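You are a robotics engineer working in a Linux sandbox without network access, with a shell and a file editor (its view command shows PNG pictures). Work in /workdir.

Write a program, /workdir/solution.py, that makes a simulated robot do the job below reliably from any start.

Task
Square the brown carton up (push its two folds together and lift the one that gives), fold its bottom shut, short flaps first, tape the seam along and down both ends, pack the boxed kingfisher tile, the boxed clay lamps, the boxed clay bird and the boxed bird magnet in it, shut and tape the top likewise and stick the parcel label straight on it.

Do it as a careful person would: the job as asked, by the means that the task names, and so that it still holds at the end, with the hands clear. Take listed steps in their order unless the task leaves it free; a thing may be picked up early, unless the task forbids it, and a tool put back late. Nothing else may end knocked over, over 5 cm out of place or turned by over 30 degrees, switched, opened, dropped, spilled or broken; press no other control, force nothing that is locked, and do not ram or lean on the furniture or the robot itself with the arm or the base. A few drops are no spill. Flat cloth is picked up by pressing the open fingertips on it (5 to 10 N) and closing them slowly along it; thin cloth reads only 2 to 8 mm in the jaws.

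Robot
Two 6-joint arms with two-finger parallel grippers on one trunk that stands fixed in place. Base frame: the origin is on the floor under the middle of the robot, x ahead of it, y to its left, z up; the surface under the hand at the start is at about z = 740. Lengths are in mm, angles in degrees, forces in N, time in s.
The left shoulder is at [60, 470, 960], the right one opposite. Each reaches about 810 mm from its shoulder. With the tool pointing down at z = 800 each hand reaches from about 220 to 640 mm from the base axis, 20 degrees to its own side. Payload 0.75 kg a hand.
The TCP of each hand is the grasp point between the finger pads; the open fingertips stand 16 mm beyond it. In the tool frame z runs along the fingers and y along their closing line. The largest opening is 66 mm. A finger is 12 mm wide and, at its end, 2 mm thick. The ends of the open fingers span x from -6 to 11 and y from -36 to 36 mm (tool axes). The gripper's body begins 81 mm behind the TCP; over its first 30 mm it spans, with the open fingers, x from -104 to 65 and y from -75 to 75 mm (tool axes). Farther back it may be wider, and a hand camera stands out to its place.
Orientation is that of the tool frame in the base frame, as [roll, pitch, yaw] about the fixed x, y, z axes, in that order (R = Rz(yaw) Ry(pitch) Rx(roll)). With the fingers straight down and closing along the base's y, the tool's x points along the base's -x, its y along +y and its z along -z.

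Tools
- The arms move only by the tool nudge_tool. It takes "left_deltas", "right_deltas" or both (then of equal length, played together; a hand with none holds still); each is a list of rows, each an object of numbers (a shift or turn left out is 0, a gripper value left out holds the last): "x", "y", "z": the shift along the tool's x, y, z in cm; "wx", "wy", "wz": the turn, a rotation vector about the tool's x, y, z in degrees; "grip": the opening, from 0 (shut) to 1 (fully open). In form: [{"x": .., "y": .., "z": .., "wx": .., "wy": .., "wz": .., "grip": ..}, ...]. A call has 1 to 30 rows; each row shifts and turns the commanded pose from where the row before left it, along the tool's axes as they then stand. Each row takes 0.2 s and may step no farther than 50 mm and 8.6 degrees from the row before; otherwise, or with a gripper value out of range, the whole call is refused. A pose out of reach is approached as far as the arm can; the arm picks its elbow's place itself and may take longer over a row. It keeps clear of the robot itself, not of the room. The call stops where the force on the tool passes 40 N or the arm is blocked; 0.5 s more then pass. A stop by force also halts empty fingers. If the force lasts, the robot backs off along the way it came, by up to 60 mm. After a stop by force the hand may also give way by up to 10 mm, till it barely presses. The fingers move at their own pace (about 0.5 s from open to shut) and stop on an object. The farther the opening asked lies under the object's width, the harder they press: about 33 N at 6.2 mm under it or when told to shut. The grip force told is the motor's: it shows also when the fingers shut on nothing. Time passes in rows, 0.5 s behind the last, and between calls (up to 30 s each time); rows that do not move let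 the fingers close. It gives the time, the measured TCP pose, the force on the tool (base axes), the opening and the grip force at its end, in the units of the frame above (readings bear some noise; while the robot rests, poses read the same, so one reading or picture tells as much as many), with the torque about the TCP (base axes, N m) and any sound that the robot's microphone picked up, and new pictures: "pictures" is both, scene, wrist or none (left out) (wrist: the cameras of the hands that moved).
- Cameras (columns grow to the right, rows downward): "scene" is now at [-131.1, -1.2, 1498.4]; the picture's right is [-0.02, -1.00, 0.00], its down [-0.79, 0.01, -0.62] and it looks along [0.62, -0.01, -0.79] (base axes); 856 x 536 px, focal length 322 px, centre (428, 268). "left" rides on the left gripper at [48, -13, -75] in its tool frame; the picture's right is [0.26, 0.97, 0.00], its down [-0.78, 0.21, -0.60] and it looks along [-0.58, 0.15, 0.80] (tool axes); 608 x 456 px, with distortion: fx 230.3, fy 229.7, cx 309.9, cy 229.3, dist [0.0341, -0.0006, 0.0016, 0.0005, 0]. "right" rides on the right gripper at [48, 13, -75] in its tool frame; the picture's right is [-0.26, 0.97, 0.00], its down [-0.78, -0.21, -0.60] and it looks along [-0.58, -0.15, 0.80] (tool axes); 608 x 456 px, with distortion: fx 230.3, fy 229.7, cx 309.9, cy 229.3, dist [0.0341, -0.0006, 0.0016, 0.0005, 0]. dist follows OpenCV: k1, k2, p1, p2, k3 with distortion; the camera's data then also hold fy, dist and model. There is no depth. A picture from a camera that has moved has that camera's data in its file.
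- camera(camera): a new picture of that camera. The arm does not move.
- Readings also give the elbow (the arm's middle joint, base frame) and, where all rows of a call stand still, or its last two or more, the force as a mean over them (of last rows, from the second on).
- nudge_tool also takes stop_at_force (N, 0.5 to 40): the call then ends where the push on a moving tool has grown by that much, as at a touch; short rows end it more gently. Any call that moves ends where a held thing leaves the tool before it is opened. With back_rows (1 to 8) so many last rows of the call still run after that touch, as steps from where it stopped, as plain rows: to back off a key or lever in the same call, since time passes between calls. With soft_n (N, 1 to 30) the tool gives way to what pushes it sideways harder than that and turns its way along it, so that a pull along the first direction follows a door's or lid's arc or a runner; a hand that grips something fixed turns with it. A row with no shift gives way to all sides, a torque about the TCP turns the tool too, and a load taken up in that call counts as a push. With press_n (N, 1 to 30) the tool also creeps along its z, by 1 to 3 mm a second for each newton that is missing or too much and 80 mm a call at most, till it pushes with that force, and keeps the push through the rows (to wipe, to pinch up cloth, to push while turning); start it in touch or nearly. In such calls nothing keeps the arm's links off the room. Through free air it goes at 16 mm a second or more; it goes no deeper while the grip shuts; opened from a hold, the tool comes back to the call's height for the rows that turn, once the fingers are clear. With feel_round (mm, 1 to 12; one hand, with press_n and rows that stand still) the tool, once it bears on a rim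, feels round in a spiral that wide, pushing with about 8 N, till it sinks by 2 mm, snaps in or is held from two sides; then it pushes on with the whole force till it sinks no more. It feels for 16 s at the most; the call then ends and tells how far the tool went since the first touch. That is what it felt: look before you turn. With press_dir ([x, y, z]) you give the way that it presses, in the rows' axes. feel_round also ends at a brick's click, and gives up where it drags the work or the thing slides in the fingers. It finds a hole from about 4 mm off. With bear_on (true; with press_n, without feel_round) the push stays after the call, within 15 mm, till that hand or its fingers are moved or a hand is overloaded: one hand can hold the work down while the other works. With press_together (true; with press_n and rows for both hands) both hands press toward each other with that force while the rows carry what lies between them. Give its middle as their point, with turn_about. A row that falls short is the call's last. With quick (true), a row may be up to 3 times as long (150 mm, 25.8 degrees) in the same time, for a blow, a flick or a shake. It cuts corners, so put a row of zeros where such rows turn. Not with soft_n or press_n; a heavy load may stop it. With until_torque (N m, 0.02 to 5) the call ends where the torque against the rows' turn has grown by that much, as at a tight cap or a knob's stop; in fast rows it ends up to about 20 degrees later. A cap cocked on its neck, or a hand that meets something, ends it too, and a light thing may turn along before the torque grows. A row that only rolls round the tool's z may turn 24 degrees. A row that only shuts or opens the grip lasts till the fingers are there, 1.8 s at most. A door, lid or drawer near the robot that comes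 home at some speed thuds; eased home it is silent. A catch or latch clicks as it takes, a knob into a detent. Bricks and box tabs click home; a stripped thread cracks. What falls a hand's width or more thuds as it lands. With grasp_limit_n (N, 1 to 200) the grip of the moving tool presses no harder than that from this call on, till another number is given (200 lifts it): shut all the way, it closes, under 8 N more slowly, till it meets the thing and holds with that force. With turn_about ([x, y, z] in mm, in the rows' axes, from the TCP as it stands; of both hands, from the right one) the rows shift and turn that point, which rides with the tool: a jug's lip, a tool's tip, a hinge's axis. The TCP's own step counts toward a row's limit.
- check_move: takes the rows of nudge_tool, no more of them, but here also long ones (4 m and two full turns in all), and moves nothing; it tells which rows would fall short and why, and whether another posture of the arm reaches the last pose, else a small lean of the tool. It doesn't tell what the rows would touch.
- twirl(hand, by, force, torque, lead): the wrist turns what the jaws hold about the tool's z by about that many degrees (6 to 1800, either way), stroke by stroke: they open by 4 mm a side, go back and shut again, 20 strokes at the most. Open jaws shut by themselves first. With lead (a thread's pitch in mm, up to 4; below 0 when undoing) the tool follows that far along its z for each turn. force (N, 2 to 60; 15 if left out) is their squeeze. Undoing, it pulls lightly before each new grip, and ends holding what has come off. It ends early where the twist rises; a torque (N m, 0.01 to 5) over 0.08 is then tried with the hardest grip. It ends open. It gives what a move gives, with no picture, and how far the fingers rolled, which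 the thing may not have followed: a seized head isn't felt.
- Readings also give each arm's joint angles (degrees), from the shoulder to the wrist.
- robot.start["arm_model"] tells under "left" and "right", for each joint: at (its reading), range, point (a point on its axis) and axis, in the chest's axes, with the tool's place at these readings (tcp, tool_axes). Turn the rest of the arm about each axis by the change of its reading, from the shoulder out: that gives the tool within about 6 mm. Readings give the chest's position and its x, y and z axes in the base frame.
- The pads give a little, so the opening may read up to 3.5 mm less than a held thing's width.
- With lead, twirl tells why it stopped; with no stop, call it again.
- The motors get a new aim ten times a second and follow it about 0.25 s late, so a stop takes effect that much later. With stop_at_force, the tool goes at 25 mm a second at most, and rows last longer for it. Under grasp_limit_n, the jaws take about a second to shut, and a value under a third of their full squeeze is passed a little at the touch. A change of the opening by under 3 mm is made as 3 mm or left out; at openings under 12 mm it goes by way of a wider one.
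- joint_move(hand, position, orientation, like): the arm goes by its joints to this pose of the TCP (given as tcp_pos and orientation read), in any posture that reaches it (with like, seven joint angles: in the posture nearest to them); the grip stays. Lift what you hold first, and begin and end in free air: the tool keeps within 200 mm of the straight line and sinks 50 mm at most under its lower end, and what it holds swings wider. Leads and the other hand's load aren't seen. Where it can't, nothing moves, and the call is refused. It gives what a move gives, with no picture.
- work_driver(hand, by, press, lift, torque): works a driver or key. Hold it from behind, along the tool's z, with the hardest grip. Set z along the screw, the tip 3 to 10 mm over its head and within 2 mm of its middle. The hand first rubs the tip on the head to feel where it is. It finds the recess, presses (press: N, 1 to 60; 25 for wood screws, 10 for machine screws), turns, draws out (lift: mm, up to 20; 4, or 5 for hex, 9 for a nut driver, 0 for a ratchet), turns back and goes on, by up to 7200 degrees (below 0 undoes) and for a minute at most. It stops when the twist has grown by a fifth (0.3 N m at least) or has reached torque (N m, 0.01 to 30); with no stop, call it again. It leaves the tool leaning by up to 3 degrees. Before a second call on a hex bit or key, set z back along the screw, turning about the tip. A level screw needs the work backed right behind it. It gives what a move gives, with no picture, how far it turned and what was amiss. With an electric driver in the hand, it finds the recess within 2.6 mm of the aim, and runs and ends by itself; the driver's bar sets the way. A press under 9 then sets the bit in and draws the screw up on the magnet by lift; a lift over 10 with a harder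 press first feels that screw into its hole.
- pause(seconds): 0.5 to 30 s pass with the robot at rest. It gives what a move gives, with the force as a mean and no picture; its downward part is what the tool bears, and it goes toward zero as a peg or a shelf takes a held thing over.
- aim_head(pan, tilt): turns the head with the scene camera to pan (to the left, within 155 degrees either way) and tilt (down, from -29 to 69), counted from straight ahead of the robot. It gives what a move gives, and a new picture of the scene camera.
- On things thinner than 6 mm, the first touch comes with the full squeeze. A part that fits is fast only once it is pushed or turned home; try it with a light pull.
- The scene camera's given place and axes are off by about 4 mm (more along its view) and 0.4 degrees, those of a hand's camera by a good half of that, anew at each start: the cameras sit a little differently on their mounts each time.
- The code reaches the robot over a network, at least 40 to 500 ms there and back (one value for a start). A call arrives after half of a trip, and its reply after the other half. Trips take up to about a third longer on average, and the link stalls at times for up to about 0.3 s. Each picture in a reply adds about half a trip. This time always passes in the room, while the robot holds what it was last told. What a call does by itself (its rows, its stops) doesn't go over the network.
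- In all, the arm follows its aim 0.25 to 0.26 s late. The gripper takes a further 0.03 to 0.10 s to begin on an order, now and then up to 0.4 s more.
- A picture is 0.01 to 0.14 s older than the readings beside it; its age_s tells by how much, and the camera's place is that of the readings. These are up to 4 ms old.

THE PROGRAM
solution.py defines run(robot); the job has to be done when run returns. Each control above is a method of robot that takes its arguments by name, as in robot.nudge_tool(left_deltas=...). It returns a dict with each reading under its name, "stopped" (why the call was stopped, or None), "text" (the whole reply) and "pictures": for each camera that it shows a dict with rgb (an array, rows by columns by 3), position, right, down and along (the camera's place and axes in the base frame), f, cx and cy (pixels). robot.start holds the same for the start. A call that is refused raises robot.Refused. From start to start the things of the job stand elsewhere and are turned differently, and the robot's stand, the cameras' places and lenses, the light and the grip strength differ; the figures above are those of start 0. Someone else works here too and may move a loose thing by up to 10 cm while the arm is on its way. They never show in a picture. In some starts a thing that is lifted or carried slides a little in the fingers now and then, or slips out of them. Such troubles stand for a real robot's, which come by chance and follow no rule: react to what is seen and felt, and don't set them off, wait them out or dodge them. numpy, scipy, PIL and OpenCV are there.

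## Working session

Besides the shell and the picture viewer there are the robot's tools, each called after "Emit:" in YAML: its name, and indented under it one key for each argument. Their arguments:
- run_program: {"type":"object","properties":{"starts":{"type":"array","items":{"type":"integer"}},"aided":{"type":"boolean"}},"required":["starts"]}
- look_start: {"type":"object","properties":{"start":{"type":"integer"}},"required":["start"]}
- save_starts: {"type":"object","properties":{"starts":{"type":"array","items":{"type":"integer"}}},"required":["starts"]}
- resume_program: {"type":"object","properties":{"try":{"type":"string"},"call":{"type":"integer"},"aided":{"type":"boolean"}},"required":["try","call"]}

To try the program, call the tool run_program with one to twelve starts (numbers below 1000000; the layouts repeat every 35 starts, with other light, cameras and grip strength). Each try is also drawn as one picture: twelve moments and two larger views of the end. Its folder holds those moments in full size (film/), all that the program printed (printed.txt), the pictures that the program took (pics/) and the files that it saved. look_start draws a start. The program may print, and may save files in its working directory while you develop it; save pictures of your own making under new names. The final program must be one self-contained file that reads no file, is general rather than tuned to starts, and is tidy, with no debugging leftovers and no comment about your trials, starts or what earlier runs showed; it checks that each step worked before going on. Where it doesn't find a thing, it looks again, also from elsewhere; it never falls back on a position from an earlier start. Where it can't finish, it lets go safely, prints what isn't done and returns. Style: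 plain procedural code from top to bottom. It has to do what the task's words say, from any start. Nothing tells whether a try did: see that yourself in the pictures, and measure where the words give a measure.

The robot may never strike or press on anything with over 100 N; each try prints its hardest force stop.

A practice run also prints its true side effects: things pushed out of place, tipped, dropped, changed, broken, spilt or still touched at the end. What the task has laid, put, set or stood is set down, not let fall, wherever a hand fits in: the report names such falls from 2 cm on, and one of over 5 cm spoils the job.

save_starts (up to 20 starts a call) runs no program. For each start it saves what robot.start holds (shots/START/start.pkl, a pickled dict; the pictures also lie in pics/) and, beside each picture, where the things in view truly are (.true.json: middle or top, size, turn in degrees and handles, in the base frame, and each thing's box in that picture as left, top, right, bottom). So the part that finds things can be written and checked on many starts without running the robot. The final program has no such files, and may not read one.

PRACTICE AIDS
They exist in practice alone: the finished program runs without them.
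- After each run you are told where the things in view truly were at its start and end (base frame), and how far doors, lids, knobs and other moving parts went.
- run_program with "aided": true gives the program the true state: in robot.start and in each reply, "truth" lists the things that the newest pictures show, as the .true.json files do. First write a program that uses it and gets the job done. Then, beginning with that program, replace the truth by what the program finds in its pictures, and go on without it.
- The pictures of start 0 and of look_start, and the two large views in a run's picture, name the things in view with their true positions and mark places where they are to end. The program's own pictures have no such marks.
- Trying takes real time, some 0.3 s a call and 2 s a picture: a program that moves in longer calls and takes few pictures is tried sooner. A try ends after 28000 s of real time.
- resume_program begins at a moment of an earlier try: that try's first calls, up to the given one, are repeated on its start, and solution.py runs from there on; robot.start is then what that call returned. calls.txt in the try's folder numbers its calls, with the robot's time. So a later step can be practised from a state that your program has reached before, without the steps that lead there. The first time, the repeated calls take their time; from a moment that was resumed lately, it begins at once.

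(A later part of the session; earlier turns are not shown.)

Emit:
run_program:
  starts: [115,94,145,161,152,164,166,170]
  aided: true

```text
start 115: the program ran to its end; ended at 1322 s after 726 calls; force stops 0; side effects: none; picture: runs/087_start115/film.png
truly, at the start (base frame, mm): brown carton middle [418.0, 206.0, 742.0], turned -85.0 degrees; boxed kingfisher tile middle [534.0, 574.0, 765.0], turned -143.0 degrees; brown carton inside top [374.0, 202.0, 818.0], turned -85.0 degrees; boxed clay lamps middle [410.0, 345.0, 767.0], turned 3.0 degrees; boxed clay bird middle [409.0, 546.0, 770.0], turned -26.0 degrees; boxed bird magnet middle [547.0, 422.0, 763.0], turned 92.0 degrees; parcel label middle [427.0, -268.0, 827.0], turned -87.0 degrees; order ware board middle [429.0, 472.0, 746.0], turned -93.0 degrees; label feeder middle [453.0, -267.0, 789.0], turned -87.0 degrees; brown carton left bottom flap middle [331.0, 229.0, 748.0], turned to 0.0 degrees (shut 90.0, open 0.0); brown carton left wall middle [416.0, 236.0, 748.0], turned to 2.0 degrees (shut 90.0, open 0.0); brown carton left top flap middle [500.0, 243.0, 748.0], turned to 0.0 degrees (shut 90.0, open 0.0); brown carton front bottom flap middle [329.0, 198.0, 742.0], turned to 0.0 degrees (shut 90.0, open 0.0); brown carton front top flap middle [507.0, 213.0, 742.0], turned to 0.0 degrees (shut 90.0, open 0.0); packing ware board middle [418.0, -203.0, 746.0], turned -87.0 degrees; blue tape gun middle [412.0, -137.0, 781.0], turned 3.0 degrees
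truly, at the end (base frame, mm): brown carton middle [434.0, 52.0, 792.0], turned -92.0 degrees; parcel label middle [327.0, 49.0, 845.0], turned -3.0 degrees; label feeder middle [452.0, -267.0, 789.0], turned -87.0 degrees; brown carton right top flap middle [354.0, -17.0, 839.0], turned to 90.0 degrees (shut 90.0, open 0.0); brown carton left top flap middle [360.0, 121.0, 839.0], turned to 90.0 degrees (shut 90.0, open 0.0); blue tape gun middle [417.0, -135.0, 781.0], turned 6.0 degrees; brown carton right wall middle [354.0, -55.0, 792.0], turned to 88.0 degrees (shut 90.0, open 0.0); packing ware board middle [418.0, -203.0, 746.0], turned -87.0 degrees; brown carton left wall middle [360.0, 159.0, 792.0], turned to 88.0 degrees (shut 90.0, open 0.0); order ware board middle [429.0, 472.0, 746.0], turned -93.0 degrees; brown carton back top flap middle [318.0, 51.0, 843.0], turned to 90.3 degrees (shut 90.0, open 0.0); brown carton front top flap middle [396.0, 53.0, 843.0], turned to 90.3 degrees (shut 90.0, open 0.0); brown carton back wall middle [280.0, 52.0, 792.0], turned to 92.0 degrees (shut 90.0, open 0.0)
truly, parts that move: brown carton left bottom flap turns from 90 (shut) to 0 (open) degrees: 0 at the start, 0 to 143.2 on the way, 89.7 at the end; brown carton left wall turns from 90 (shut) to 0 (open) degrees: 2 at the start, 2 to 135 on the way, 88 at the end; brown carton left top flap turns from 90 (shut) to 0 (open) degrees: 0 at the start, -75.7 to 145.9 on the way, 90 at the end; brown carton front bottom flap turns from 90 (shut) to 0 (open) degrees: 0 at the start, -2 to 90.3 on the way, 90 at the end; brown carton front top flap turns from 90 (shut) to 0 (open) degrees: 0 at the start, -99.4 to 90.3 on the way, 90.3 at the end; brown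 carton back wall turns from 90 (shut) to 0 (open) degrees: 178 at the start, 45 to 178 on the way, 92 at the end; brown carton back top flap turns from 90 (shut) to 0 (open) degrees: 0 at the start, -99.9 to 90.3 on the way, 90.3 at the end; brown carton back bottom flap turns from 90 (shut) to 0 (open) degrees: 0 at the start, -7.2 to 90.3 on the way, 90.1 at the end
survey:28 stand:115 foldB:140 tapeB:289 
337 MISHAP a thing was not found [('roll_carton', 488)]
roll:363 splay:406 pack0:433 pack1:465 pack2:490 pack3:518 foldT:543 tapeT:680 label:720 check:726 ALL OK []

start 94: the program ran to its end; ended at 1652 s after 935 calls; force stops 0; side effects: none; picture: runs/087_start94/film.png
truly, at the start (base frame, mm): brown carton middle [399.0, 105.0, 742.0], turned -90.0 degrees; boxed kingfisher tile middle [487.0, 459.0, 765.0], turned -128.0 degrees; brown carton inside top [355.0, 105.0, 818.0], turned -90.0 degrees; boxed clay lamps middle [404.0, 279.0, 767.0], turned -29.0 degrees; boxed clay bird middle [311.0, 377.0, 770.0], turned 122.0 degrees; boxed bird magnet middle [291.0, 459.0, 763.0], turned -167.0 degrees; parcel label middle [422.0, -358.0, 827.0], turned -90.0 degrees; brown carton back bottom flap middle [311.0, -45.0, 751.0], turned to 0.0 degrees (shut 90.0, open 0.0); brown carton front bottom flap middle [310.0, 105.0, 742.0], turned to 0.0 degrees (shut 90.0, open 0.0); brown carton left bottom flap middle [314.0, 135.0, 748.0], turned to 0.0 degrees (shut 90.0, open 0.0); brown carton back wall middle [399.0, -45.0, 751.0], turned to 178.0 degrees (shut 90.0, open 0.0); brown carton left wall middle [399.0, 135.0, 748.0], turned to 2.0 degrees (shut 90.0, open 0.0); order ware board middle [426.0, 387.0, 746.0],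 turned -92.0 degrees; brown carton back top flap middle [488.0, -45.0, 751.0], turned to 0.0 degrees (shut 90.0, open 0.0); brown carton front top flap middle [488.0, 105.0, 742.0], turned to 0.0 degrees (shut 90.0, open 0.0); brown carton left top flap middle [484.0, 135.0, 748.0], turned to 0.0 degrees (shut 90.0, open 0.0)
truly, at the end (base frame, mm): brown carton middle [279.0, 19.0, 792.0], turned 89.0 degrees; parcel label middle [321.0, 20.0, 845.0], turned 2.0 degrees; label feeder middle [448.0, -358.0, 789.0], turned -90.0 degrees; blue tape gun middle [423.0, -226.0, 781.0], turned 2.0 degrees; brown carton left top flap middle [354.0, -49.0, 839.0], turned to 89.9 degrees (shut 90.0, open 0.0); brown carton right top flap middle [358.0, 88.0, 839.0], turned to 89.9 degrees (shut 90.0, open 0.0); brown carton left wall middle [354.0, -87.0, 792.0], turned to 88.7 degrees (shut 90.0, open 0.0); brown carton right wall middle [358.0, 126.0, 792.0], turned to 88.7 degrees (shut 90.0, open 0.0); packing ware board middle [417.0, -292.0, 746.0], turned -90.0 degrees; order ware board middle [426.0, 387.0, 746.0], turned -92.0 degrees; brown carton front top flap middle [317.0, 19.0, 843.0], turned to 90.2 degrees (shut 90.0, open 0.0); brown carton back top flap middle [394.0, 21.0, 843.0], turned to 90.3 degrees (shut 90.0, open 0.0); brown carton back wall middle [433.0, 20.0, 792.0], turned to 91.3 degrees (shut 90.0, open 0.0)
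truly, parts that move: brown carton back bottom flap turns from 90 (shut) to 0 (open) degrees: 0 at the start, -4.8 to 90.3 on the way, 90 at the end; brown carton front bottom flap turns from 90 (shut) to 0 (open) degrees: 0 at the start, -1.5 to 90.3 on the way, 90 at the end; brown carton left bottom flap turns from 90 (shut) to 0 (open) degrees: 0 at the start, -2.2 to 145.4 on the way, 89.8 at the end; brown carton back wall turns from 90 (shut) to 0 (open) degrees: 178 at the start, 45 to 178 on the way, 91.3 at the end; brown carton left wall turns from 90 (shut) to 0 (open) degrees: 2 at the start, 2 to 135 on the way, 88.7 at the end; brown carton back top flap turns from 90 (shut) to 0 (open) degrees: 0 at the start, -101.7 to 90.3 on the way, 90.3 at the end; brown carton front top flap turns from 90 (shut) to 0 (open) degrees: 0 at the start, -99.4 to 90.3 on the way, 90.2 at the end; brown carton left top flap turns from 90 (shut) to 0 (open) degrees: 0 at the start, -76.1 to 146 on the way, 89.9 at the end
survey:28 
77 MISHAP the fold did not give [('open_carton', 158)]
stand:144 foldB:169 tapeB:309 roll:345 splay:388 pack0:412 425 STOPPED stopped in row 5 (left hand): the held thing left the tool; the commanded pose is now the measured one

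425 MISHAP a move was stopped: stopped in row 5 (left hand): the held thing left the tool; the commanded pose is now the measured one [('within_reach', 313), ('take_good', 805)]
pack1:462 pack2:488 pack3:510 foldT:535 tapeT:892 label:929 check:935 ALL OK []

start 145: the program ran to its end; ended at 1113 s after 628 calls; force stops 0; side effects: none; picture: runs/087_start145/film.png
truly, at the start (base frame, mm): brown carton middle [481.0, 15.0, 742.0], turned -100.0 degrees; boxed kingfisher tile middle [337.0, 226.0, 765.0], turned -30.0 degrees; brown carton inside top [437.0, 22.0, 818.0], turned -100.0 degrees; boxed clay lamps middle [484.0, 201.0, 767.0], turned -70.0 degrees; boxed clay bird middle [497.0, 388.0, 770.0], turned -37.0 degrees; boxed bird magnet middle [618.0, 171.0, 763.0], turned 134.0 degrees; parcel label middle [464.0, -457.0, 827.0], turned -93.0 degrees; brown carton back bottom flap middle [369.0, -118.0, 751.0], turned to 0.0 degrees (shut 90.0, open 0.0); brown carton back wall middle [456.0, -133.0, 751.0], turned to 178.0 degrees (shut 90.0, open 0.0); order ware board middle [475.0, 280.0, 746.0], turned -90.0 degrees; brown carton left bottom flap middle [403.0, 59.0, 748.0], turned to 0.0 degrees (shut 90.0, open 0.0); brown carton front bottom flap middle [394.0, 30.0, 742.0], turned to 0.0 degrees (shut 90.0, open 0.0); brown carton left wall middle [486.0, 44.0, 748.0], turned to 2.0 degrees (shut 90.0, open 0.0); brown carton back top flap middle [544.0, -148.0, 751.0], turned to 0.0 degrees (shut 90.0, open 0.0); blue tape gun middle [465.0, -324.0, 781.0], turned -3.0 degrees; brown carton left top flap middle [570.0, 30.0, 748.0], turned to 0.0 degrees (shut 90.0, open 0.0)
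truly, at the end (base frame, mm): brown carton middle [446.0, 17.0, 792.0], turned -91.0 degrees; parcel label middle [336.0, 6.0, 845.0], turned 1.0 degrees; brown carton right top flap middle [367.0, -53.0, 839.0], turned to 90.0 degrees (shut 90.0, open 0.0); brown carton left top flap middle [370.0, 85.0, 839.0], turned to 90.0 degrees (shut 90.0, open 0.0); blue tape gun middle [464.0, -324.0, 781.0], turned -4.0 degrees; brown carton right wall middle [368.0, -91.0, 792.0], turned to 88.9 degrees (shut 90.0, open 0.0); brown carton left wall middle [370.0, 123.0, 792.0], turned to 88.9 degrees (shut 90.0, open 0.0); order ware board middle [475.0, 280.0, 746.0], turned -90.0 degrees; packing ware board middle [463.0, -391.0, 746.0], turned -93.0 degrees; label feeder middle [490.0, -458.0, 789.0], turned -93.0 degrees; brown carton back top flap middle [330.0, 15.0, 843.0], turned to 90.2 degrees (shut 90.0, open 0.0); brown carton front top flap middle [407.0, 17.0, 843.0], turned to 90.3 degrees (shut 90.0, open 0.0); brown carton back wall middle [292.0, 15.0, 792.0], turned to 91.1 degrees (shut 90.0, open 0.0)
truly, parts that move: brown carton back bottom flap turns from 90 (shut) to 0 (open) degrees: 0 at the start, -0.3 to 90.3 on the way, 90.1 at the end; brown carton back wall turns from 90 (shut) to 0 (open) degrees: 178 at the start, 45 to 178 on the way, 91.1 at the end; brown carton left bottom flap turns from 90 (shut) to 0 (open) degrees: 0 at the start, -0.5 to 148.4 on the way, 89.7 at the end; brown carton front bottom flap turns from 90 (shut) to 0 (open) degrees: 0 at the start, 0 to 90.3 on the way, 90 at the end; brown carton left wall turns from 90 (shut) to 0 (open) degrees: 2 at the start, 2 to 135 on the way, 88.9 at the end; brown carton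 back top flap turns from 90 (shut) to 0 (open) degrees: 0 at the start, -99.4 to 90.3 on the way, 90.2 at the end; brown carton left top flap turns from 90 (shut) to 0 (open) degrees: 0 at the start, -76.2 to 142.6 on the way, 90 at the end; brown carton right bottom flap turns from 90 (shut) to 0 (open) degrees: -0 at the start, -1.6 to 144.1 on the way, 89.7 at the end
survey:28 stand:88 foldB:113 tapeB:245 roll:280 splay:306 pack0:331 pack1:362 pack2:386 pack3:417 foldT:442 tapeT:577 label:622 check:628 ALL OK []

start 161: the program ran to its end; ended at 234 s after 121 calls; force stops 0; side effects: sh board a is still touched; picture: runs/087_start161/film.png
truly, at the start (base frame, mm): brown carton middle [484.0, 43.0, 742.0], turned -93.0 degrees; boxed kingfisher tile middle [618.0, 317.0, 765.0], turned -116.0 degrees; brown carton inside top [439.0, 45.0, 818.0], turned -93.0 degrees; boxed clay lamps middle [507.0, 236.0, 767.0], turned -136.0 degrees; boxed clay bird middle [371.0, 388.0, 770.0], turned 18.0 degrees; boxed bird magnet middle [467.0, 391.0, 763.0], turned -22.0 degrees; parcel label middle [467.0, -425.0, 827.0], turned -98.0 degrees; brown carton back bottom flap middle [388.0, -103.0, 751.0], turned to 0.0 degrees (shut 90.0, open 0.0); brown carton front bottom flap middle [395.0, 47.0, 742.0], turned to 0.0 degrees (shut 90.0, open 0.0); brown carton left bottom flap middle [400.0, 77.0, 748.0], turned to 0.0 degrees (shut 90.0, open 0.0); brown carton back wall middle [476.0, -107.0, 751.0], turned to 178.0 degrees (shut 90.0, open 0.0); order ware board middle [482.0, 335.0, 746.0], turned -86.0 degrees; brown carton left wall middle [485.0, 73.0, 748.0], turned to 2.0 degrees (shut 90.0, open 0.0); brown carton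 back top flap middle [565.0, -111.0, 751.0], turned to 0.0 degrees (shut 90.0, open 0.0); brown carton front top flap middle [572.0, 39.0, 742.0], turned to 0.0 degrees (shut 90.0, open 0.0); brown carton left top flap middle [570.0, 69.0, 748.0], turned to 0.0 degrees (shut 90.0, open 0.0)
truly, at the end (base frame, mm): brown carton middle [494.0, 102.0, 742.0], turned -94.0 degrees; boxed kingfisher tile middle [618.0, 323.0, 765.0], turned -119.0 degrees; brown carton inside top [450.0, 105.0, 818.0], turned -94.0 degrees; boxed clay lamps middle [521.0, 286.0, 767.0], turned -146.0 degrees; boxed clay bird middle [376.0, 406.0, 770.0], turned 15.0 degrees; boxed bird magnet middle [472.0, 404.0, 763.0], turned -25.0 degrees; parcel label middle [467.0, -425.0, 827.0], turned -98.0 degrees; brown carton right bottom flap middle [396.0, -72.0, 744.0], turned to -0.0 degrees (shut 90.0, open 0.0); brown carton back wall middle [483.0, -48.0, 751.0], turned to 178.0 degrees (shut 90.0, open 0.0); brown carton left wall middle [496.0, 132.0, 748.0], turned to 2.0 degrees (shut 90.0, open 0.0); brown carton back bottom flap middle [394.0, -41.0, 751.0], turned to 0.0 degrees (shut 90.0, open 0.0); brown carton left bottom flap middle [411.0, 138.0, 748.0], turned to 0.1 degrees (shut 90.0, open 0.0); order ware board middle [484.0, 349.0, 746.0], turned -89.0 degrees; brown carton front bottom flap middle [405.0, 108.0, 742.0], turned to 0.2 degrees (shut 90.0, open 0.0); brown carton left top flap middle [581.0, 125.0, 748.0], turned to 0.1 degrees (shut 90.0, open 0.0); brown carton back top flap middle [572.0, -55.0, 751.0], turned to 0.0 degrees (shut 90.0, open 0.0)
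truly, parts that move: brown carton back bottom flap turns from 90 (shut) to 0 (open) degrees: 0 at the start, 0 to 0 on the way, 0 at the end; brown carton front bottom flap turns from 90 (shut) to 0 (open) degrees: 0 at the start, 0 to 0.2 on the way, 0.2 at the end; brown carton left bottom flap turns from 90 (shut) to 0 (open) degrees: 0 at the start, 0 to 0.1 on the way, 0.1 at the end; brown carton back wall turns from 90 (shut) to 0 (open) degrees: 178 at the start, 178 to 178 on the way, 178 at the end; brown carton left wall turns from 90 (shut) to 0 (open) degrees: 2 at the start, 2 to 2 on the way, 2 at the end; brown carton back top flap turns from 90 (shut) to 0 (open) degrees: 0 at the start, 0 to 0 on the way, 0 at the end; brown carton front top flap turns from 90 (shut) to 0 (open) degrees: 0 at the start, 0 to 0 on the way, 0 at the end; brown carton left top flap turns from 90 (shut) to 0 (open) degrees: 0 at the start, 0 to 0.1 on the way, 0.1 at the end
survey:28 
56 MISHAP a fingertip slipped over its fold [('open_carton', 145)]

78 MISHAP a fingertip slipped over its fold [('open_carton', 145)]

92 MISHAP the fingertips did not get down beside the folds [('open_carton', 120)]

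106 MISHAP the fingertips did not get down beside the folds [('open_carton', 120)]

120 MISHAP the fingertips did not get down beside the folds [('open_carton', 120)]
FAILED in stand call 120 Failed('the fingertips did not get down beside the folds') [('steps', 7), ('attempt', 66), ('square_up', 9), ('open_carton', 120)]
121 LOOK s bW=178 lW=2 C [494 102 742] yaw -94 tilt 0

start 152: the program ran to its end; ended at 1126 s after 643 calls; force stops 0; side effects: none; picture: runs/087_start152/film.png
truly, at the start (base frame, mm): brown carton middle [484.0, 70.0, 742.0], turned -89.0 degrees; boxed kingfisher tile middle [362.0, 219.0, 765.0], turned -173.0 degrees; brown carton inside top [440.0, 69.0, 818.0], turned -89.0 degrees; boxed clay lamps middle [564.0, 258.0, 767.0], turned 125.0 degrees; boxed clay bird middle [375.0, 346.0, 770.0], turned -154.0 degrees; boxed bird magnet middle [518.0, 458.0, 763.0], turned 82.0 degrees; parcel label middle [482.0, -428.0, 827.0], turned -94.0 degrees; brown carton back bottom flap middle [397.0, -81.0, 751.0], turned to 0.0 degrees (shut 90.0, open 0.0); brown carton left bottom flap middle [399.0, 99.0, 748.0], turned to 0.0 degrees (shut 90.0, open 0.0); brown carton front bottom flap middle [395.0, 69.0, 742.0], turned to 0.0 degrees (shut 90.0, open 0.0); order ware board middle [471.0, 348.0, 746.0], turned -90.0 degrees; brown carton left wall middle [484.0, 100.0, 748.0], turned to 2.0 degrees (shut 90.0, open 0.0); brown carton back wall middle [486.0, -80.0, 751.0], turned to 178.0 degrees (shut 90.0, open 0.0); brown carton left top flap middle [569.0, 101.0, 748.0], turned to 0.0 degrees (shut 90.0, open 0.0); brown carton front top flap middle [573.0, 71.0, 742.0], turned to 0.0 degrees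 (shut 90.0, open 0.0); brown carton back top flap middle [575.0, -79.0, 751.0], turned to 0.0 degrees (shut 90.0, open 0.0)
truly, at the end (base frame, mm): brown carton middle [444.0, 14.0, 792.0], turned -90.0 degrees; parcel label middle [332.0, 17.0, 845.0], turned -1.0 degrees; brown carton right top flap middle [367.0, -55.0, 839.0], turned to 89.9 degrees (shut 90.0, open 0.0); brown carton left top flap middle [368.0, 83.0, 839.0], turned to 90.0 degrees (shut 90.0, open 0.0); brown carton right wall middle [367.0, -93.0, 792.0], turned to 89.7 degrees (shut 90.0, open 0.0); blue tape gun middle [474.0, -299.0, 781.0], turned 1.0 degrees; brown carton left wall middle [368.0, 121.0, 792.0], turned to 89.7 degrees (shut 90.0, open 0.0); order ware board middle [471.0, 348.0, 746.0], turned -90.0 degrees; label feeder middle [508.0, -430.0, 789.0], turned -94.0 degrees; brown carton back top flap middle [329.0, 14.0, 843.0], turned to 90.2 degrees (shut 90.0, open 0.0); packing ware board middle [482.0, -362.0, 746.0], turned -94.0 degrees; brown carton front top flap middle [406.0, 14.0, 843.0], turned to 90.3 degrees (shut 90.0, open 0.0); brown carton back wall middle [291.0, 14.0, 792.0], turned to 90.3 degrees (shut 90.0, open 0.0)
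truly, parts that move: brown carton back bottom flap turns from 90 (shut) to 0 (open) degrees: 0 at the start, -1.5 to 90.3 on the way, 90.1 at the end; brown carton left bottom flap turns from 90 (shut) to 0 (open) degrees: 0 at the start, -0.4 to 142.8 on the way, 89.7 at the end; brown carton front bottom flap turns from 90 (shut) to 0 (open) degrees: 0 at the start, -2.2 to 90.3 on the way, 90 at the end; brown carton left wall turns from 90 (shut) to 0 (open) degrees: 2 at the start, 2 to 135 on the way, 89.7 at the end; brown carton back wall turns from 90 (shut) to 0 (open) degrees: 178 at the start, 45 to 178 on the way, 90.3 at the end; brown carton left top flap turns from 90 (shut) to 0 (open) degrees: 0 at the start, -80.7 to 146.1 on the way, 90 at the end; brown carton front top flap turns from 90 (shut) to 0 (open) degrees: 0 at the start, -95.1 to 90.3 on the way, 90.3 at the end; brown carton back top flap turns from 90 (shut) to 0 (open) degrees: 0 at the start, -99.1 to 90.3 on the way, 90.2 at the end
survey:29 stand:96 foldB:121 tapeB:251 roll:286 splay:329 pack0:355 pack1:382 pack2:408 pack3:439 foldT:464 tapeT:599 label:637 check:643 ALL OK []

start 164: the program ran to its end; ended at 1298 s after 726 calls; force stops 0; side effects: none; picture: runs/087_start164/film.png
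truly, at the start (base frame, mm): brown carton middle [399.0, 105.0, 742.0], turned -90.0 degrees; boxed kingfisher tile middle [487.0, 460.0, 765.0], turned -128.0 degrees; brown carton inside top [355.0, 105.0, 818.0], turned -90.0 degrees; boxed clay lamps middle [404.0, 279.0, 767.0], turned -29.0 degrees; boxed clay bird middle [311.0, 377.0, 770.0], turned 122.0 degrees; boxed bird magnet middle [291.0, 459.0, 763.0], turned -167.0 degrees; parcel label middle [422.0, -358.0, 827.0], turned -90.0 degrees; brown carton back bottom flap middle [311.0, -45.0, 751.0], turned to 0.0 degrees (shut 90.0, open 0.0); brown carton front bottom flap middle [310.0, 105.0, 742.0], turned to 0.0 degrees (shut 90.0, open 0.0); brown carton left bottom flap middle [314.0, 135.0, 748.0], turned to 0.0 degrees (shut 90.0, open 0.0); brown carton back wall middle [399.0, -45.0, 751.0], turned to 178.0 degrees (shut 90.0, open 0.0); brown carton left wall middle [399.0, 135.0, 748.0], turned to 2.0 degrees (shut 90.0, open 0.0); brown carton back top flap middle [488.0, -45.0, 751.0], turned to 0.0 degrees (shut 90.0, open 0.0); brown carton front top flap middle [488.0, 105.0, 742.0], turned to 0.0 degrees (shut 90.0, open 0.0); order ware board middle [426.0, 387.0, 746.0], turned -92.0 degrees; brown carton left top flap middle [484.0, 135.0, 748.0], turned to 0.0 degrees (shut 90.0, open 0.0)
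truly, at the end (base frame, mm): brown carton middle [429.0, 16.0, 792.0], turned -91.0 degrees; parcel label middle [317.0, 12.0, 845.0], turned 0.0 degrees; blue tape gun middle [414.0, -227.0, 781.0], turned -1.0 degrees; label feeder middle [448.0, -358.0, 789.0], turned -90.0 degrees; brown carton right top flap middle [351.0, -52.0, 839.0], turned to 89.9 degrees (shut 90.0, open 0.0); brown carton left top flap middle [354.0, 86.0, 839.0], turned to 89.9 degrees (shut 90.0, open 0.0); brown carton right wall middle [350.0, -90.0, 792.0], turned to 89.7 degrees (shut 90.0, open 0.0); brown carton left wall middle [354.0, 124.0, 792.0], turned to 89.7 degrees (shut 90.0, open 0.0); packing ware board middle [417.0, -292.0, 746.0], turned -90.0 degrees; order ware board middle [426.0, 387.0, 746.0], turned -92.0 degrees; brown carton back top flap middle [314.0, 17.0, 843.0], turned to 90.2 degrees (shut 90.0, open 0.0); brown carton front top flap middle [391.0, 16.0, 843.0], turned to 90.2 degrees (shut 90.0, open 0.0); brown carton back wall middle [275.0, 18.0, 792.0], turned to 90.3 degrees (shut 90.0, open 0.0)
truly, parts that move: brown carton back bottom flap turns from 90 (shut) to 0 (open) degrees: 0 at the start, -2.1 to 90.3 on the way, 90.1 at the end; brown carton front bottom flap turns from 90 (shut) to 0 (open) degrees: 0 at the start, -1.1 to 90.3 on the way, 90 at the end; brown carton left bottom flap turns from 90 (shut) to 0 (open) degrees: 0 at the start, 0 to 146.5 on the way, 89.8 at the end; brown carton back wall turns from 90 (shut) to 0 (open) degrees: 178 at the start, 45 to 178 on the way, 90.3 at the end; brown carton left wall turns from 90 (shut) to 0 (open) degrees: 2 at the start, 2 to 135 on the way, 89.7 at the end; brown carton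 back top flap turns from 90 (shut) to 0 (open) degrees: 0 at the start, -101.7 to 90.3 on the way, 90.2 at the end; brown carton front top flap turns from 90 (shut) to 0 (open) degrees: 0 at the start, -98.3 to 90.3 on the way, 90.2 at the end; brown carton left top flap turns from 90 (shut) to 0 (open) degrees: 0 at the start, -74.9 to 142.5 on the way, 89.9 at the end
survey:28 
78 MISHAP the fold did not give [('open_carton', 158)]
stand:146 foldB:171 tapeB:303 roll:339 splay:382 pack0:410 pack1:437 pack2:464 pack3:489 foldT:514 549 STOPPED stopped in row 6 (right hand): the held thing left the tool; the commanded pose is now the measured one

549 MISHAP a move was stopped: stopped in row 6 (right hand): the held thing left the tool; the commanded pose is now the measured one [('tape_seam', 699), ('take_gun', 551)]
tapeT:676 label:720 check:726 ALL OK []

start 166: the program ran to its end; ended at 1145 s after 661 calls; force stops 0; side effects: none; picture: runs/087_start166/film.png
truly, at the start (base frame, mm): brown carton middle [468.0, 175.0, 742.0], turned -78.0 degrees; boxed kingfisher tile middle [349.0, 510.0, 765.0], turned -8.0 degrees; brown carton inside top [425.0, 166.0, 818.0], turned -78.0 degrees; boxed clay lamps middle [574.0, 377.0, 767.0], turned -5.0 degrees; boxed clay bird middle [437.0, 447.0, 770.0], turned 166.0 degrees; boxed bird magnet middle [343.0, 385.0, 763.0], turned 41.0 degrees; parcel label middle [465.0, -308.0, 827.0], turned -91.0 degrees; brown carton back bottom flap middle [412.0, 11.0, 751.0], turned to 0.0 degrees (shut 90.0, open 0.0); brown carton back wall middle [499.0, 29.0, 751.0], turned to 178.0 degrees (shut 90.0, open 0.0); blue tape gun middle [460.0, -175.0, 781.0], turned -1.0 degrees; brown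 carton front bottom flap middle [381.0, 157.0, 742.0], turned to 0.0 degrees (shut 90.0, open 0.0); brown carton left bottom flap middle [379.0, 188.0, 748.0], turned to 0.0 degrees (shut 90.0, open 0.0); brown carton back top flap middle [586.0, 47.0, 751.0], turned to 0.0 degrees (shut 90.0, open 0.0); brown carton left wall middle [462.0, 205.0, 748.0], turned to 2.0 degrees (shut 90.0, open 0.0); packing ware board middle [461.0, -242.0, 746.0], turned -91.0 degrees; brown carton front top flap middle [555.0, 193.0, 742.0], turned to 0.0 degrees (shut 90.0, open 0.0)
truly, at the end (base frame, mm): brown carton middle [435.0, 20.0, 792.0], turned -91.0 degrees; parcel label middle [330.0, 10.0, 845.0], turned 0.0 degrees; brown carton right top flap middle [357.0, -49.0, 839.0], turned to 90.0 degrees (shut 90.0, open 0.0); brown carton left top flap middle [360.0, 88.0, 839.0], turned to 90.0 degrees (shut 90.0, open 0.0); label feeder middle [491.0, -308.0, 789.0], turned -91.0 degrees; brown carton left wall middle [360.0, 127.0, 792.0], turned to 88.9 degrees (shut 90.0, open 0.0); brown carton right wall middle [357.0, -87.0, 792.0], turned to 88.9 degrees (shut 90.0, open 0.0); blue tape gun middle [461.0, -174.0, 781.0], turned -1.0 degrees; packing ware board middle [461.0, -242.0, 746.0], turned -91.0 degrees; brown carton back top flap middle [320.0, 19.0, 843.0], turned to 90.3 degrees (shut 90.0, open 0.0); order ware board middle [481.0, 451.0, 746.0], turned -93.0 degrees; brown carton front top flap middle [397.0, 20.0, 843.0], turned to 90.3 degrees (shut 90.0, open 0.0); brown carton back wall middle [281.0, 19.0, 792.0], turned to 91.1 degrees (shut 90.0, open 0.0)
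truly, parts that move: brown carton back bottom flap turns from 90 (shut) to 0 (open) degrees: 0 at the start, -4.4 to 90.3 on the way, 90.1 at the end; brown carton back wall turns from 90 (shut) to 0 (open) degrees: 178 at the start, 45 to 178 on the way, 91.1 at the end; brown carton front bottom flap turns from 90 (shut) to 0 (open) degrees: 0 at the start, -1.5 to 90.3 on the way, 90 at the end; brown carton left bottom flap turns from 90 (shut) to 0 (open) degrees: 0 at the start, -2 to 149.3 on the way, 89.8 at the end; brown carton back top flap turns from 90 (shut) to 0 (open) degrees: 0 at the start, -100 to 90.3 on the way, 90.3 at the end; brown carton left wall turns from 90 (shut) to 0 (open) degrees: 2 at the start, 2 to 135 on the way, 88.9 at the end; brown carton front top flap turns from 90 (shut) to 0 (open) degrees: 0 at the start, -102.1 to 90.3 on the way, 90.3 at the end; brown carton left top flap turns from 90 (shut) to 0 (open) degrees: 0 at the start, -78.4 to 148 on the way, 90 at the end
survey:28 stand:106 foldB:131 tapeB:267 roll:302 splay:346 pack0:374 pack1:401 pack2:429 pack3:452 foldT:477 tapeT:612 label:655 check:661 ALL OK []

start 170: the program ran to its end; ended at 1246 s after 644 calls; force stops 0; side effects: none; picture: runs/087_start170/film.png
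truly, at the start (base frame, mm): brown carton middle [466.0, 204.0, 742.0], turned -97.0 degrees; boxed kingfisher tile middle [390.0, 388.0, 765.0], turned 34.0 degrees; brown carton inside top [421.0, 210.0, 818.0], turned -97.0 degrees; boxed clay lamps middle [608.0, 396.0, 767.0], turned 79.0 degrees; boxed clay bird middle [591.0, 508.0, 770.0], turned -9.0 degrees; boxed bird magnet middle [490.0, 583.0, 763.0], turned -17.0 degrees; parcel label middle [482.0, -274.0, 827.0], turned -93.0 degrees; brown carton back bottom flap middle [359.0, 67.0, 751.0], turned to 0.0 degrees (shut 90.0, open 0.0); brown carton back wall middle [447.0, 55.0, 751.0], turned to 178.0 degrees (shut 90.0, open 0.0); order ware board middle [463.0, 478.0, 746.0], turned -88.0 degrees; brown carton front bottom flap middle [378.0, 215.0, 742.0], turned to 0.0 degrees (shut 90.0, open 0.0); brown carton left bottom flap middle [385.0, 245.0, 748.0], turned to 0.0 degrees (shut 90.0, open 0.0); brown carton back top flap middle [535.0, 44.0, 751.0], turned to 0.0 degrees (shut 90.0, open 0.0); brown carton left wall middle [469.0, 234.0, 748.0], turned to 2.0 degrees (shut 90.0, open 0.0); blue tape gun middle [483.0, -141.0, 781.0], turned -3.0 degrees; brown carton front top flap middle [554.0, 193.0, 742.0], turned to 0.0 degrees (shut 90.0, open 0.0)
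truly, at the end (base frame, mm): brown carton middle [435.0, 57.0, 792.0], turned -90.0 degrees; parcel label middle [323.0, 50.0, 845.0], turned 2.0 degrees; brown carton right top flap middle [358.0, -13.0, 839.0], turned to 90.0 degrees (shut 90.0, open 0.0); brown carton left top flap middle [358.0, 125.0, 839.0], turned to 90.2 degrees (shut 90.0, open 0.0); label feeder middle [507.0, -275.0, 789.0], turned -93.0 degrees; brown carton right wall middle [358.0, -51.0, 792.0], turned to 89.2 degrees (shut 90.0, open 0.0); brown carton left wall middle [358.0, 163.0, 792.0], turned to 89.2 degrees (shut 90.0, open 0.0); blue tape gun middle [478.0, -141.0, 781.0], turned -4.0 degrees; packing ware board middle [480.0, -208.0, 746.0], turned -93.0 degrees; brown carton back top flap middle [320.0, 55.0, 843.0], turned to 90.3 degrees (shut 90.0, open 0.0); order ware board middle [463.0, 478.0, 746.0], turned -88.0 degrees; brown carton front top flap middle [397.0, 57.0, 843.0], turned to 90.3 degrees (shut 90.0, open 0.0); brown carton back wall middle [281.0, 55.0, 792.0], turned to 90.8 degrees (shut 90.0, open 0.0)
truly, parts that move: brown carton back bottom flap turns from 90 (shut) to 0 (open) degrees: 0 at the start, -7.5 to 90.4 on the way, 90.1 at the end; brown carton back wall turns from 90 (shut) to 0 (open) degrees: 178 at the start, 45 to 178 on the way, 90.8 at the end; brown carton front bottom flap turns from 90 (shut) to 0 (open) degrees: 0 at the start, 0 to 90.4 on the way, 90 at the end; brown carton left bottom flap turns from 90 (shut) to 0 (open) degrees: 0 at the start, 0 to 152.4 on the way, 89.8 at the end; brown carton back top flap turns from 90 (shut) to 0 (open) degrees: 0 at the start, -96.9 to 90.4 on the way, 90.3 at the end;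 brown carton left wall turns from 90 (shut) to 0 (open) degrees: 2 at the start, 2 to 135 on the way, 89.2 at the end; brown carton front top flap turns from 90 (shut) to 0 (open) degrees: 0 at the start, -106.1 to 90.4 on the way, 90.3 at the end; brown carton left top flap turns from 90 (shut) to 0 (open) degrees: 0 at the start, -81.2 to 148.9 on the way, 90.2 at the end
survey:28 stand:86 foldB:111 tapeB:243 roll:279 splay:323 pack0:350 pack1:377 pack2:406 pack3:432 foldT:457 tapeT:598 label:638 check:644 ALL OK []
```

```bash
cd /workdir && cat tmp/op.py; for s in 115 94 145 161 152 164 166 170; do echo "== $s"; grep -E "table|edge off|span|MISHAP|drag" runs/087_start$s/log.txt | cut -c1-150; done
```

```text
# trace of the opening in the carton's frame (true carton): along e, z
import sys,pickle
exec(open('/workdir/dev/h.py').read())
f=open('/workdir/runs/%s/states.pkl'%sys.argv[1],'rb');S={}
try:
  while True: n,d,A=pickle.load(f);S[n]=d,A
except EOFError: pass
last=None;k=0
for n in sorted(S):
    NOW.__dict__.update(S[n][0]);ARM.update(S[n][1])
    if not hasattr(NOW,'goods') or NOW.box.shear>10 or not np.allclose(ARM['right'].push_at,EDGE): continue
    c,e,nn=sleeve();L=where('left',CORNER);R=where('right',EDGE);T=NOW.T;t=T['brown carton']
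    tr=' true dx %.1f z %.1f tilt %.1f W %.1f'%((np.array(t['centre'])-c)@e,t['centre'][2]-740,t['tilt'],T['brown carton left wall']['now']) if t['n']==n else ''
    print(n,'L %.1f z%.1f F %.0f %.0f | R %.1f z%.1f F %.0f %.0f'%((L-c)@e+105,L[2]-740,force('left')@e,force('left')[2],(R-c)@e-255,R[2]-740,force('right')@e,force('right')[2])+tr)
    k+=1
    if k>=int(sys.argv[2]): break
== 115
 28 drag l6,0
 41 drag r7,0
 61 table -1.0 -1.1 True 11.07 12.47
 65 edge off 3.0 s363.7
 67 edge off -3.2 s364.3
 70 edge off 0.5 s363.9
 77 span 363.3 -> 359.0 push 19
337 MISHAP a thing was not found
== 94
 28 drag l7,0
 42 drag r2,15
 62 table 1.8 -0.6 True 16.79 16.58
 67 edge off 0.4 s361.1
 74 span 360.7 -> 360.0 push 19
 77 MISHAP the fold did not give
 91 table -1.8 -0.6 True 15.32 16.21
 96 edge off -0.1 s363.2
103 span 362.9 -> 356.9 push 19
425 MISHAP a move was stopped: stopped in row 5 (left hand): the held thing left the tool; the commanded pose is now the measured one
== 145
 35 table -0.8 -0.9 True 4.24 19.59
 40 edge off -1.5 s360.3
 48 span 359.8 -> 353.4 push 22
== 161
 28 drag r1,15
 48 table 3.4 0.5 True 13.46 17.67
 53 edge off 0.3 s360.1
 56 MISHAP a fingertip slipped over its fold
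 70 table 4.3 0.4 True 13.85 17.53
 75 edge off -0.6 s357.9
 78 MISHAP a fingertip slipped over its fold
 92 table 11.0 0.4 True 21.74 15.21
 92 MISHAP the fingertips did not get down beside the folds
106 table 11.1 0.5 True 21.21 14.36
106 MISHAP the fingertips did not get down beside the folds
120 table 11.0 0.4 True 21.42 15.33
120 MISHAP the fingertips did not get down beside the folds
== 152
 36 table -4.3 -2.9 False 9.52 8.19
 41 edge off -0.4 s363.0
 50 span 362.8 -> 356.2 push 24
== 164
 28 drag l7,0
 42 drag r3,15
 62 table 1.4 -0.4 True 15.7 17.52
 67 edge off 0.3 s362.4
 75 span 360.9 -> 359.3 push 22
 78 MISHAP the fold did not give
 92 table -0.6 -0.5 True 8.84 18.43
 97 edge off -1.1 s363.2
105 span 362.9 -> 356.6 push 22
549 MISHAP a move was stopped: stopped in row 6 (right hand): the held thing left the tool; the commanded pose is now the measured one
== 166
 28 drag r16,0
 48 table 1.7 1.2 False 16.52 10.66
 53 edge off 1.5 s360.8
 56 edge off 1.1 s360.8
 59 edge off 0.9 s360.7
 68 span 359.9 -> 355.4 push 24
== 170
 35 table -1.6 -1.3 False 16.72 8.7
 40 edge off 1.0 s362.1
 48 span 361.9 -> 357.1 push 22
```

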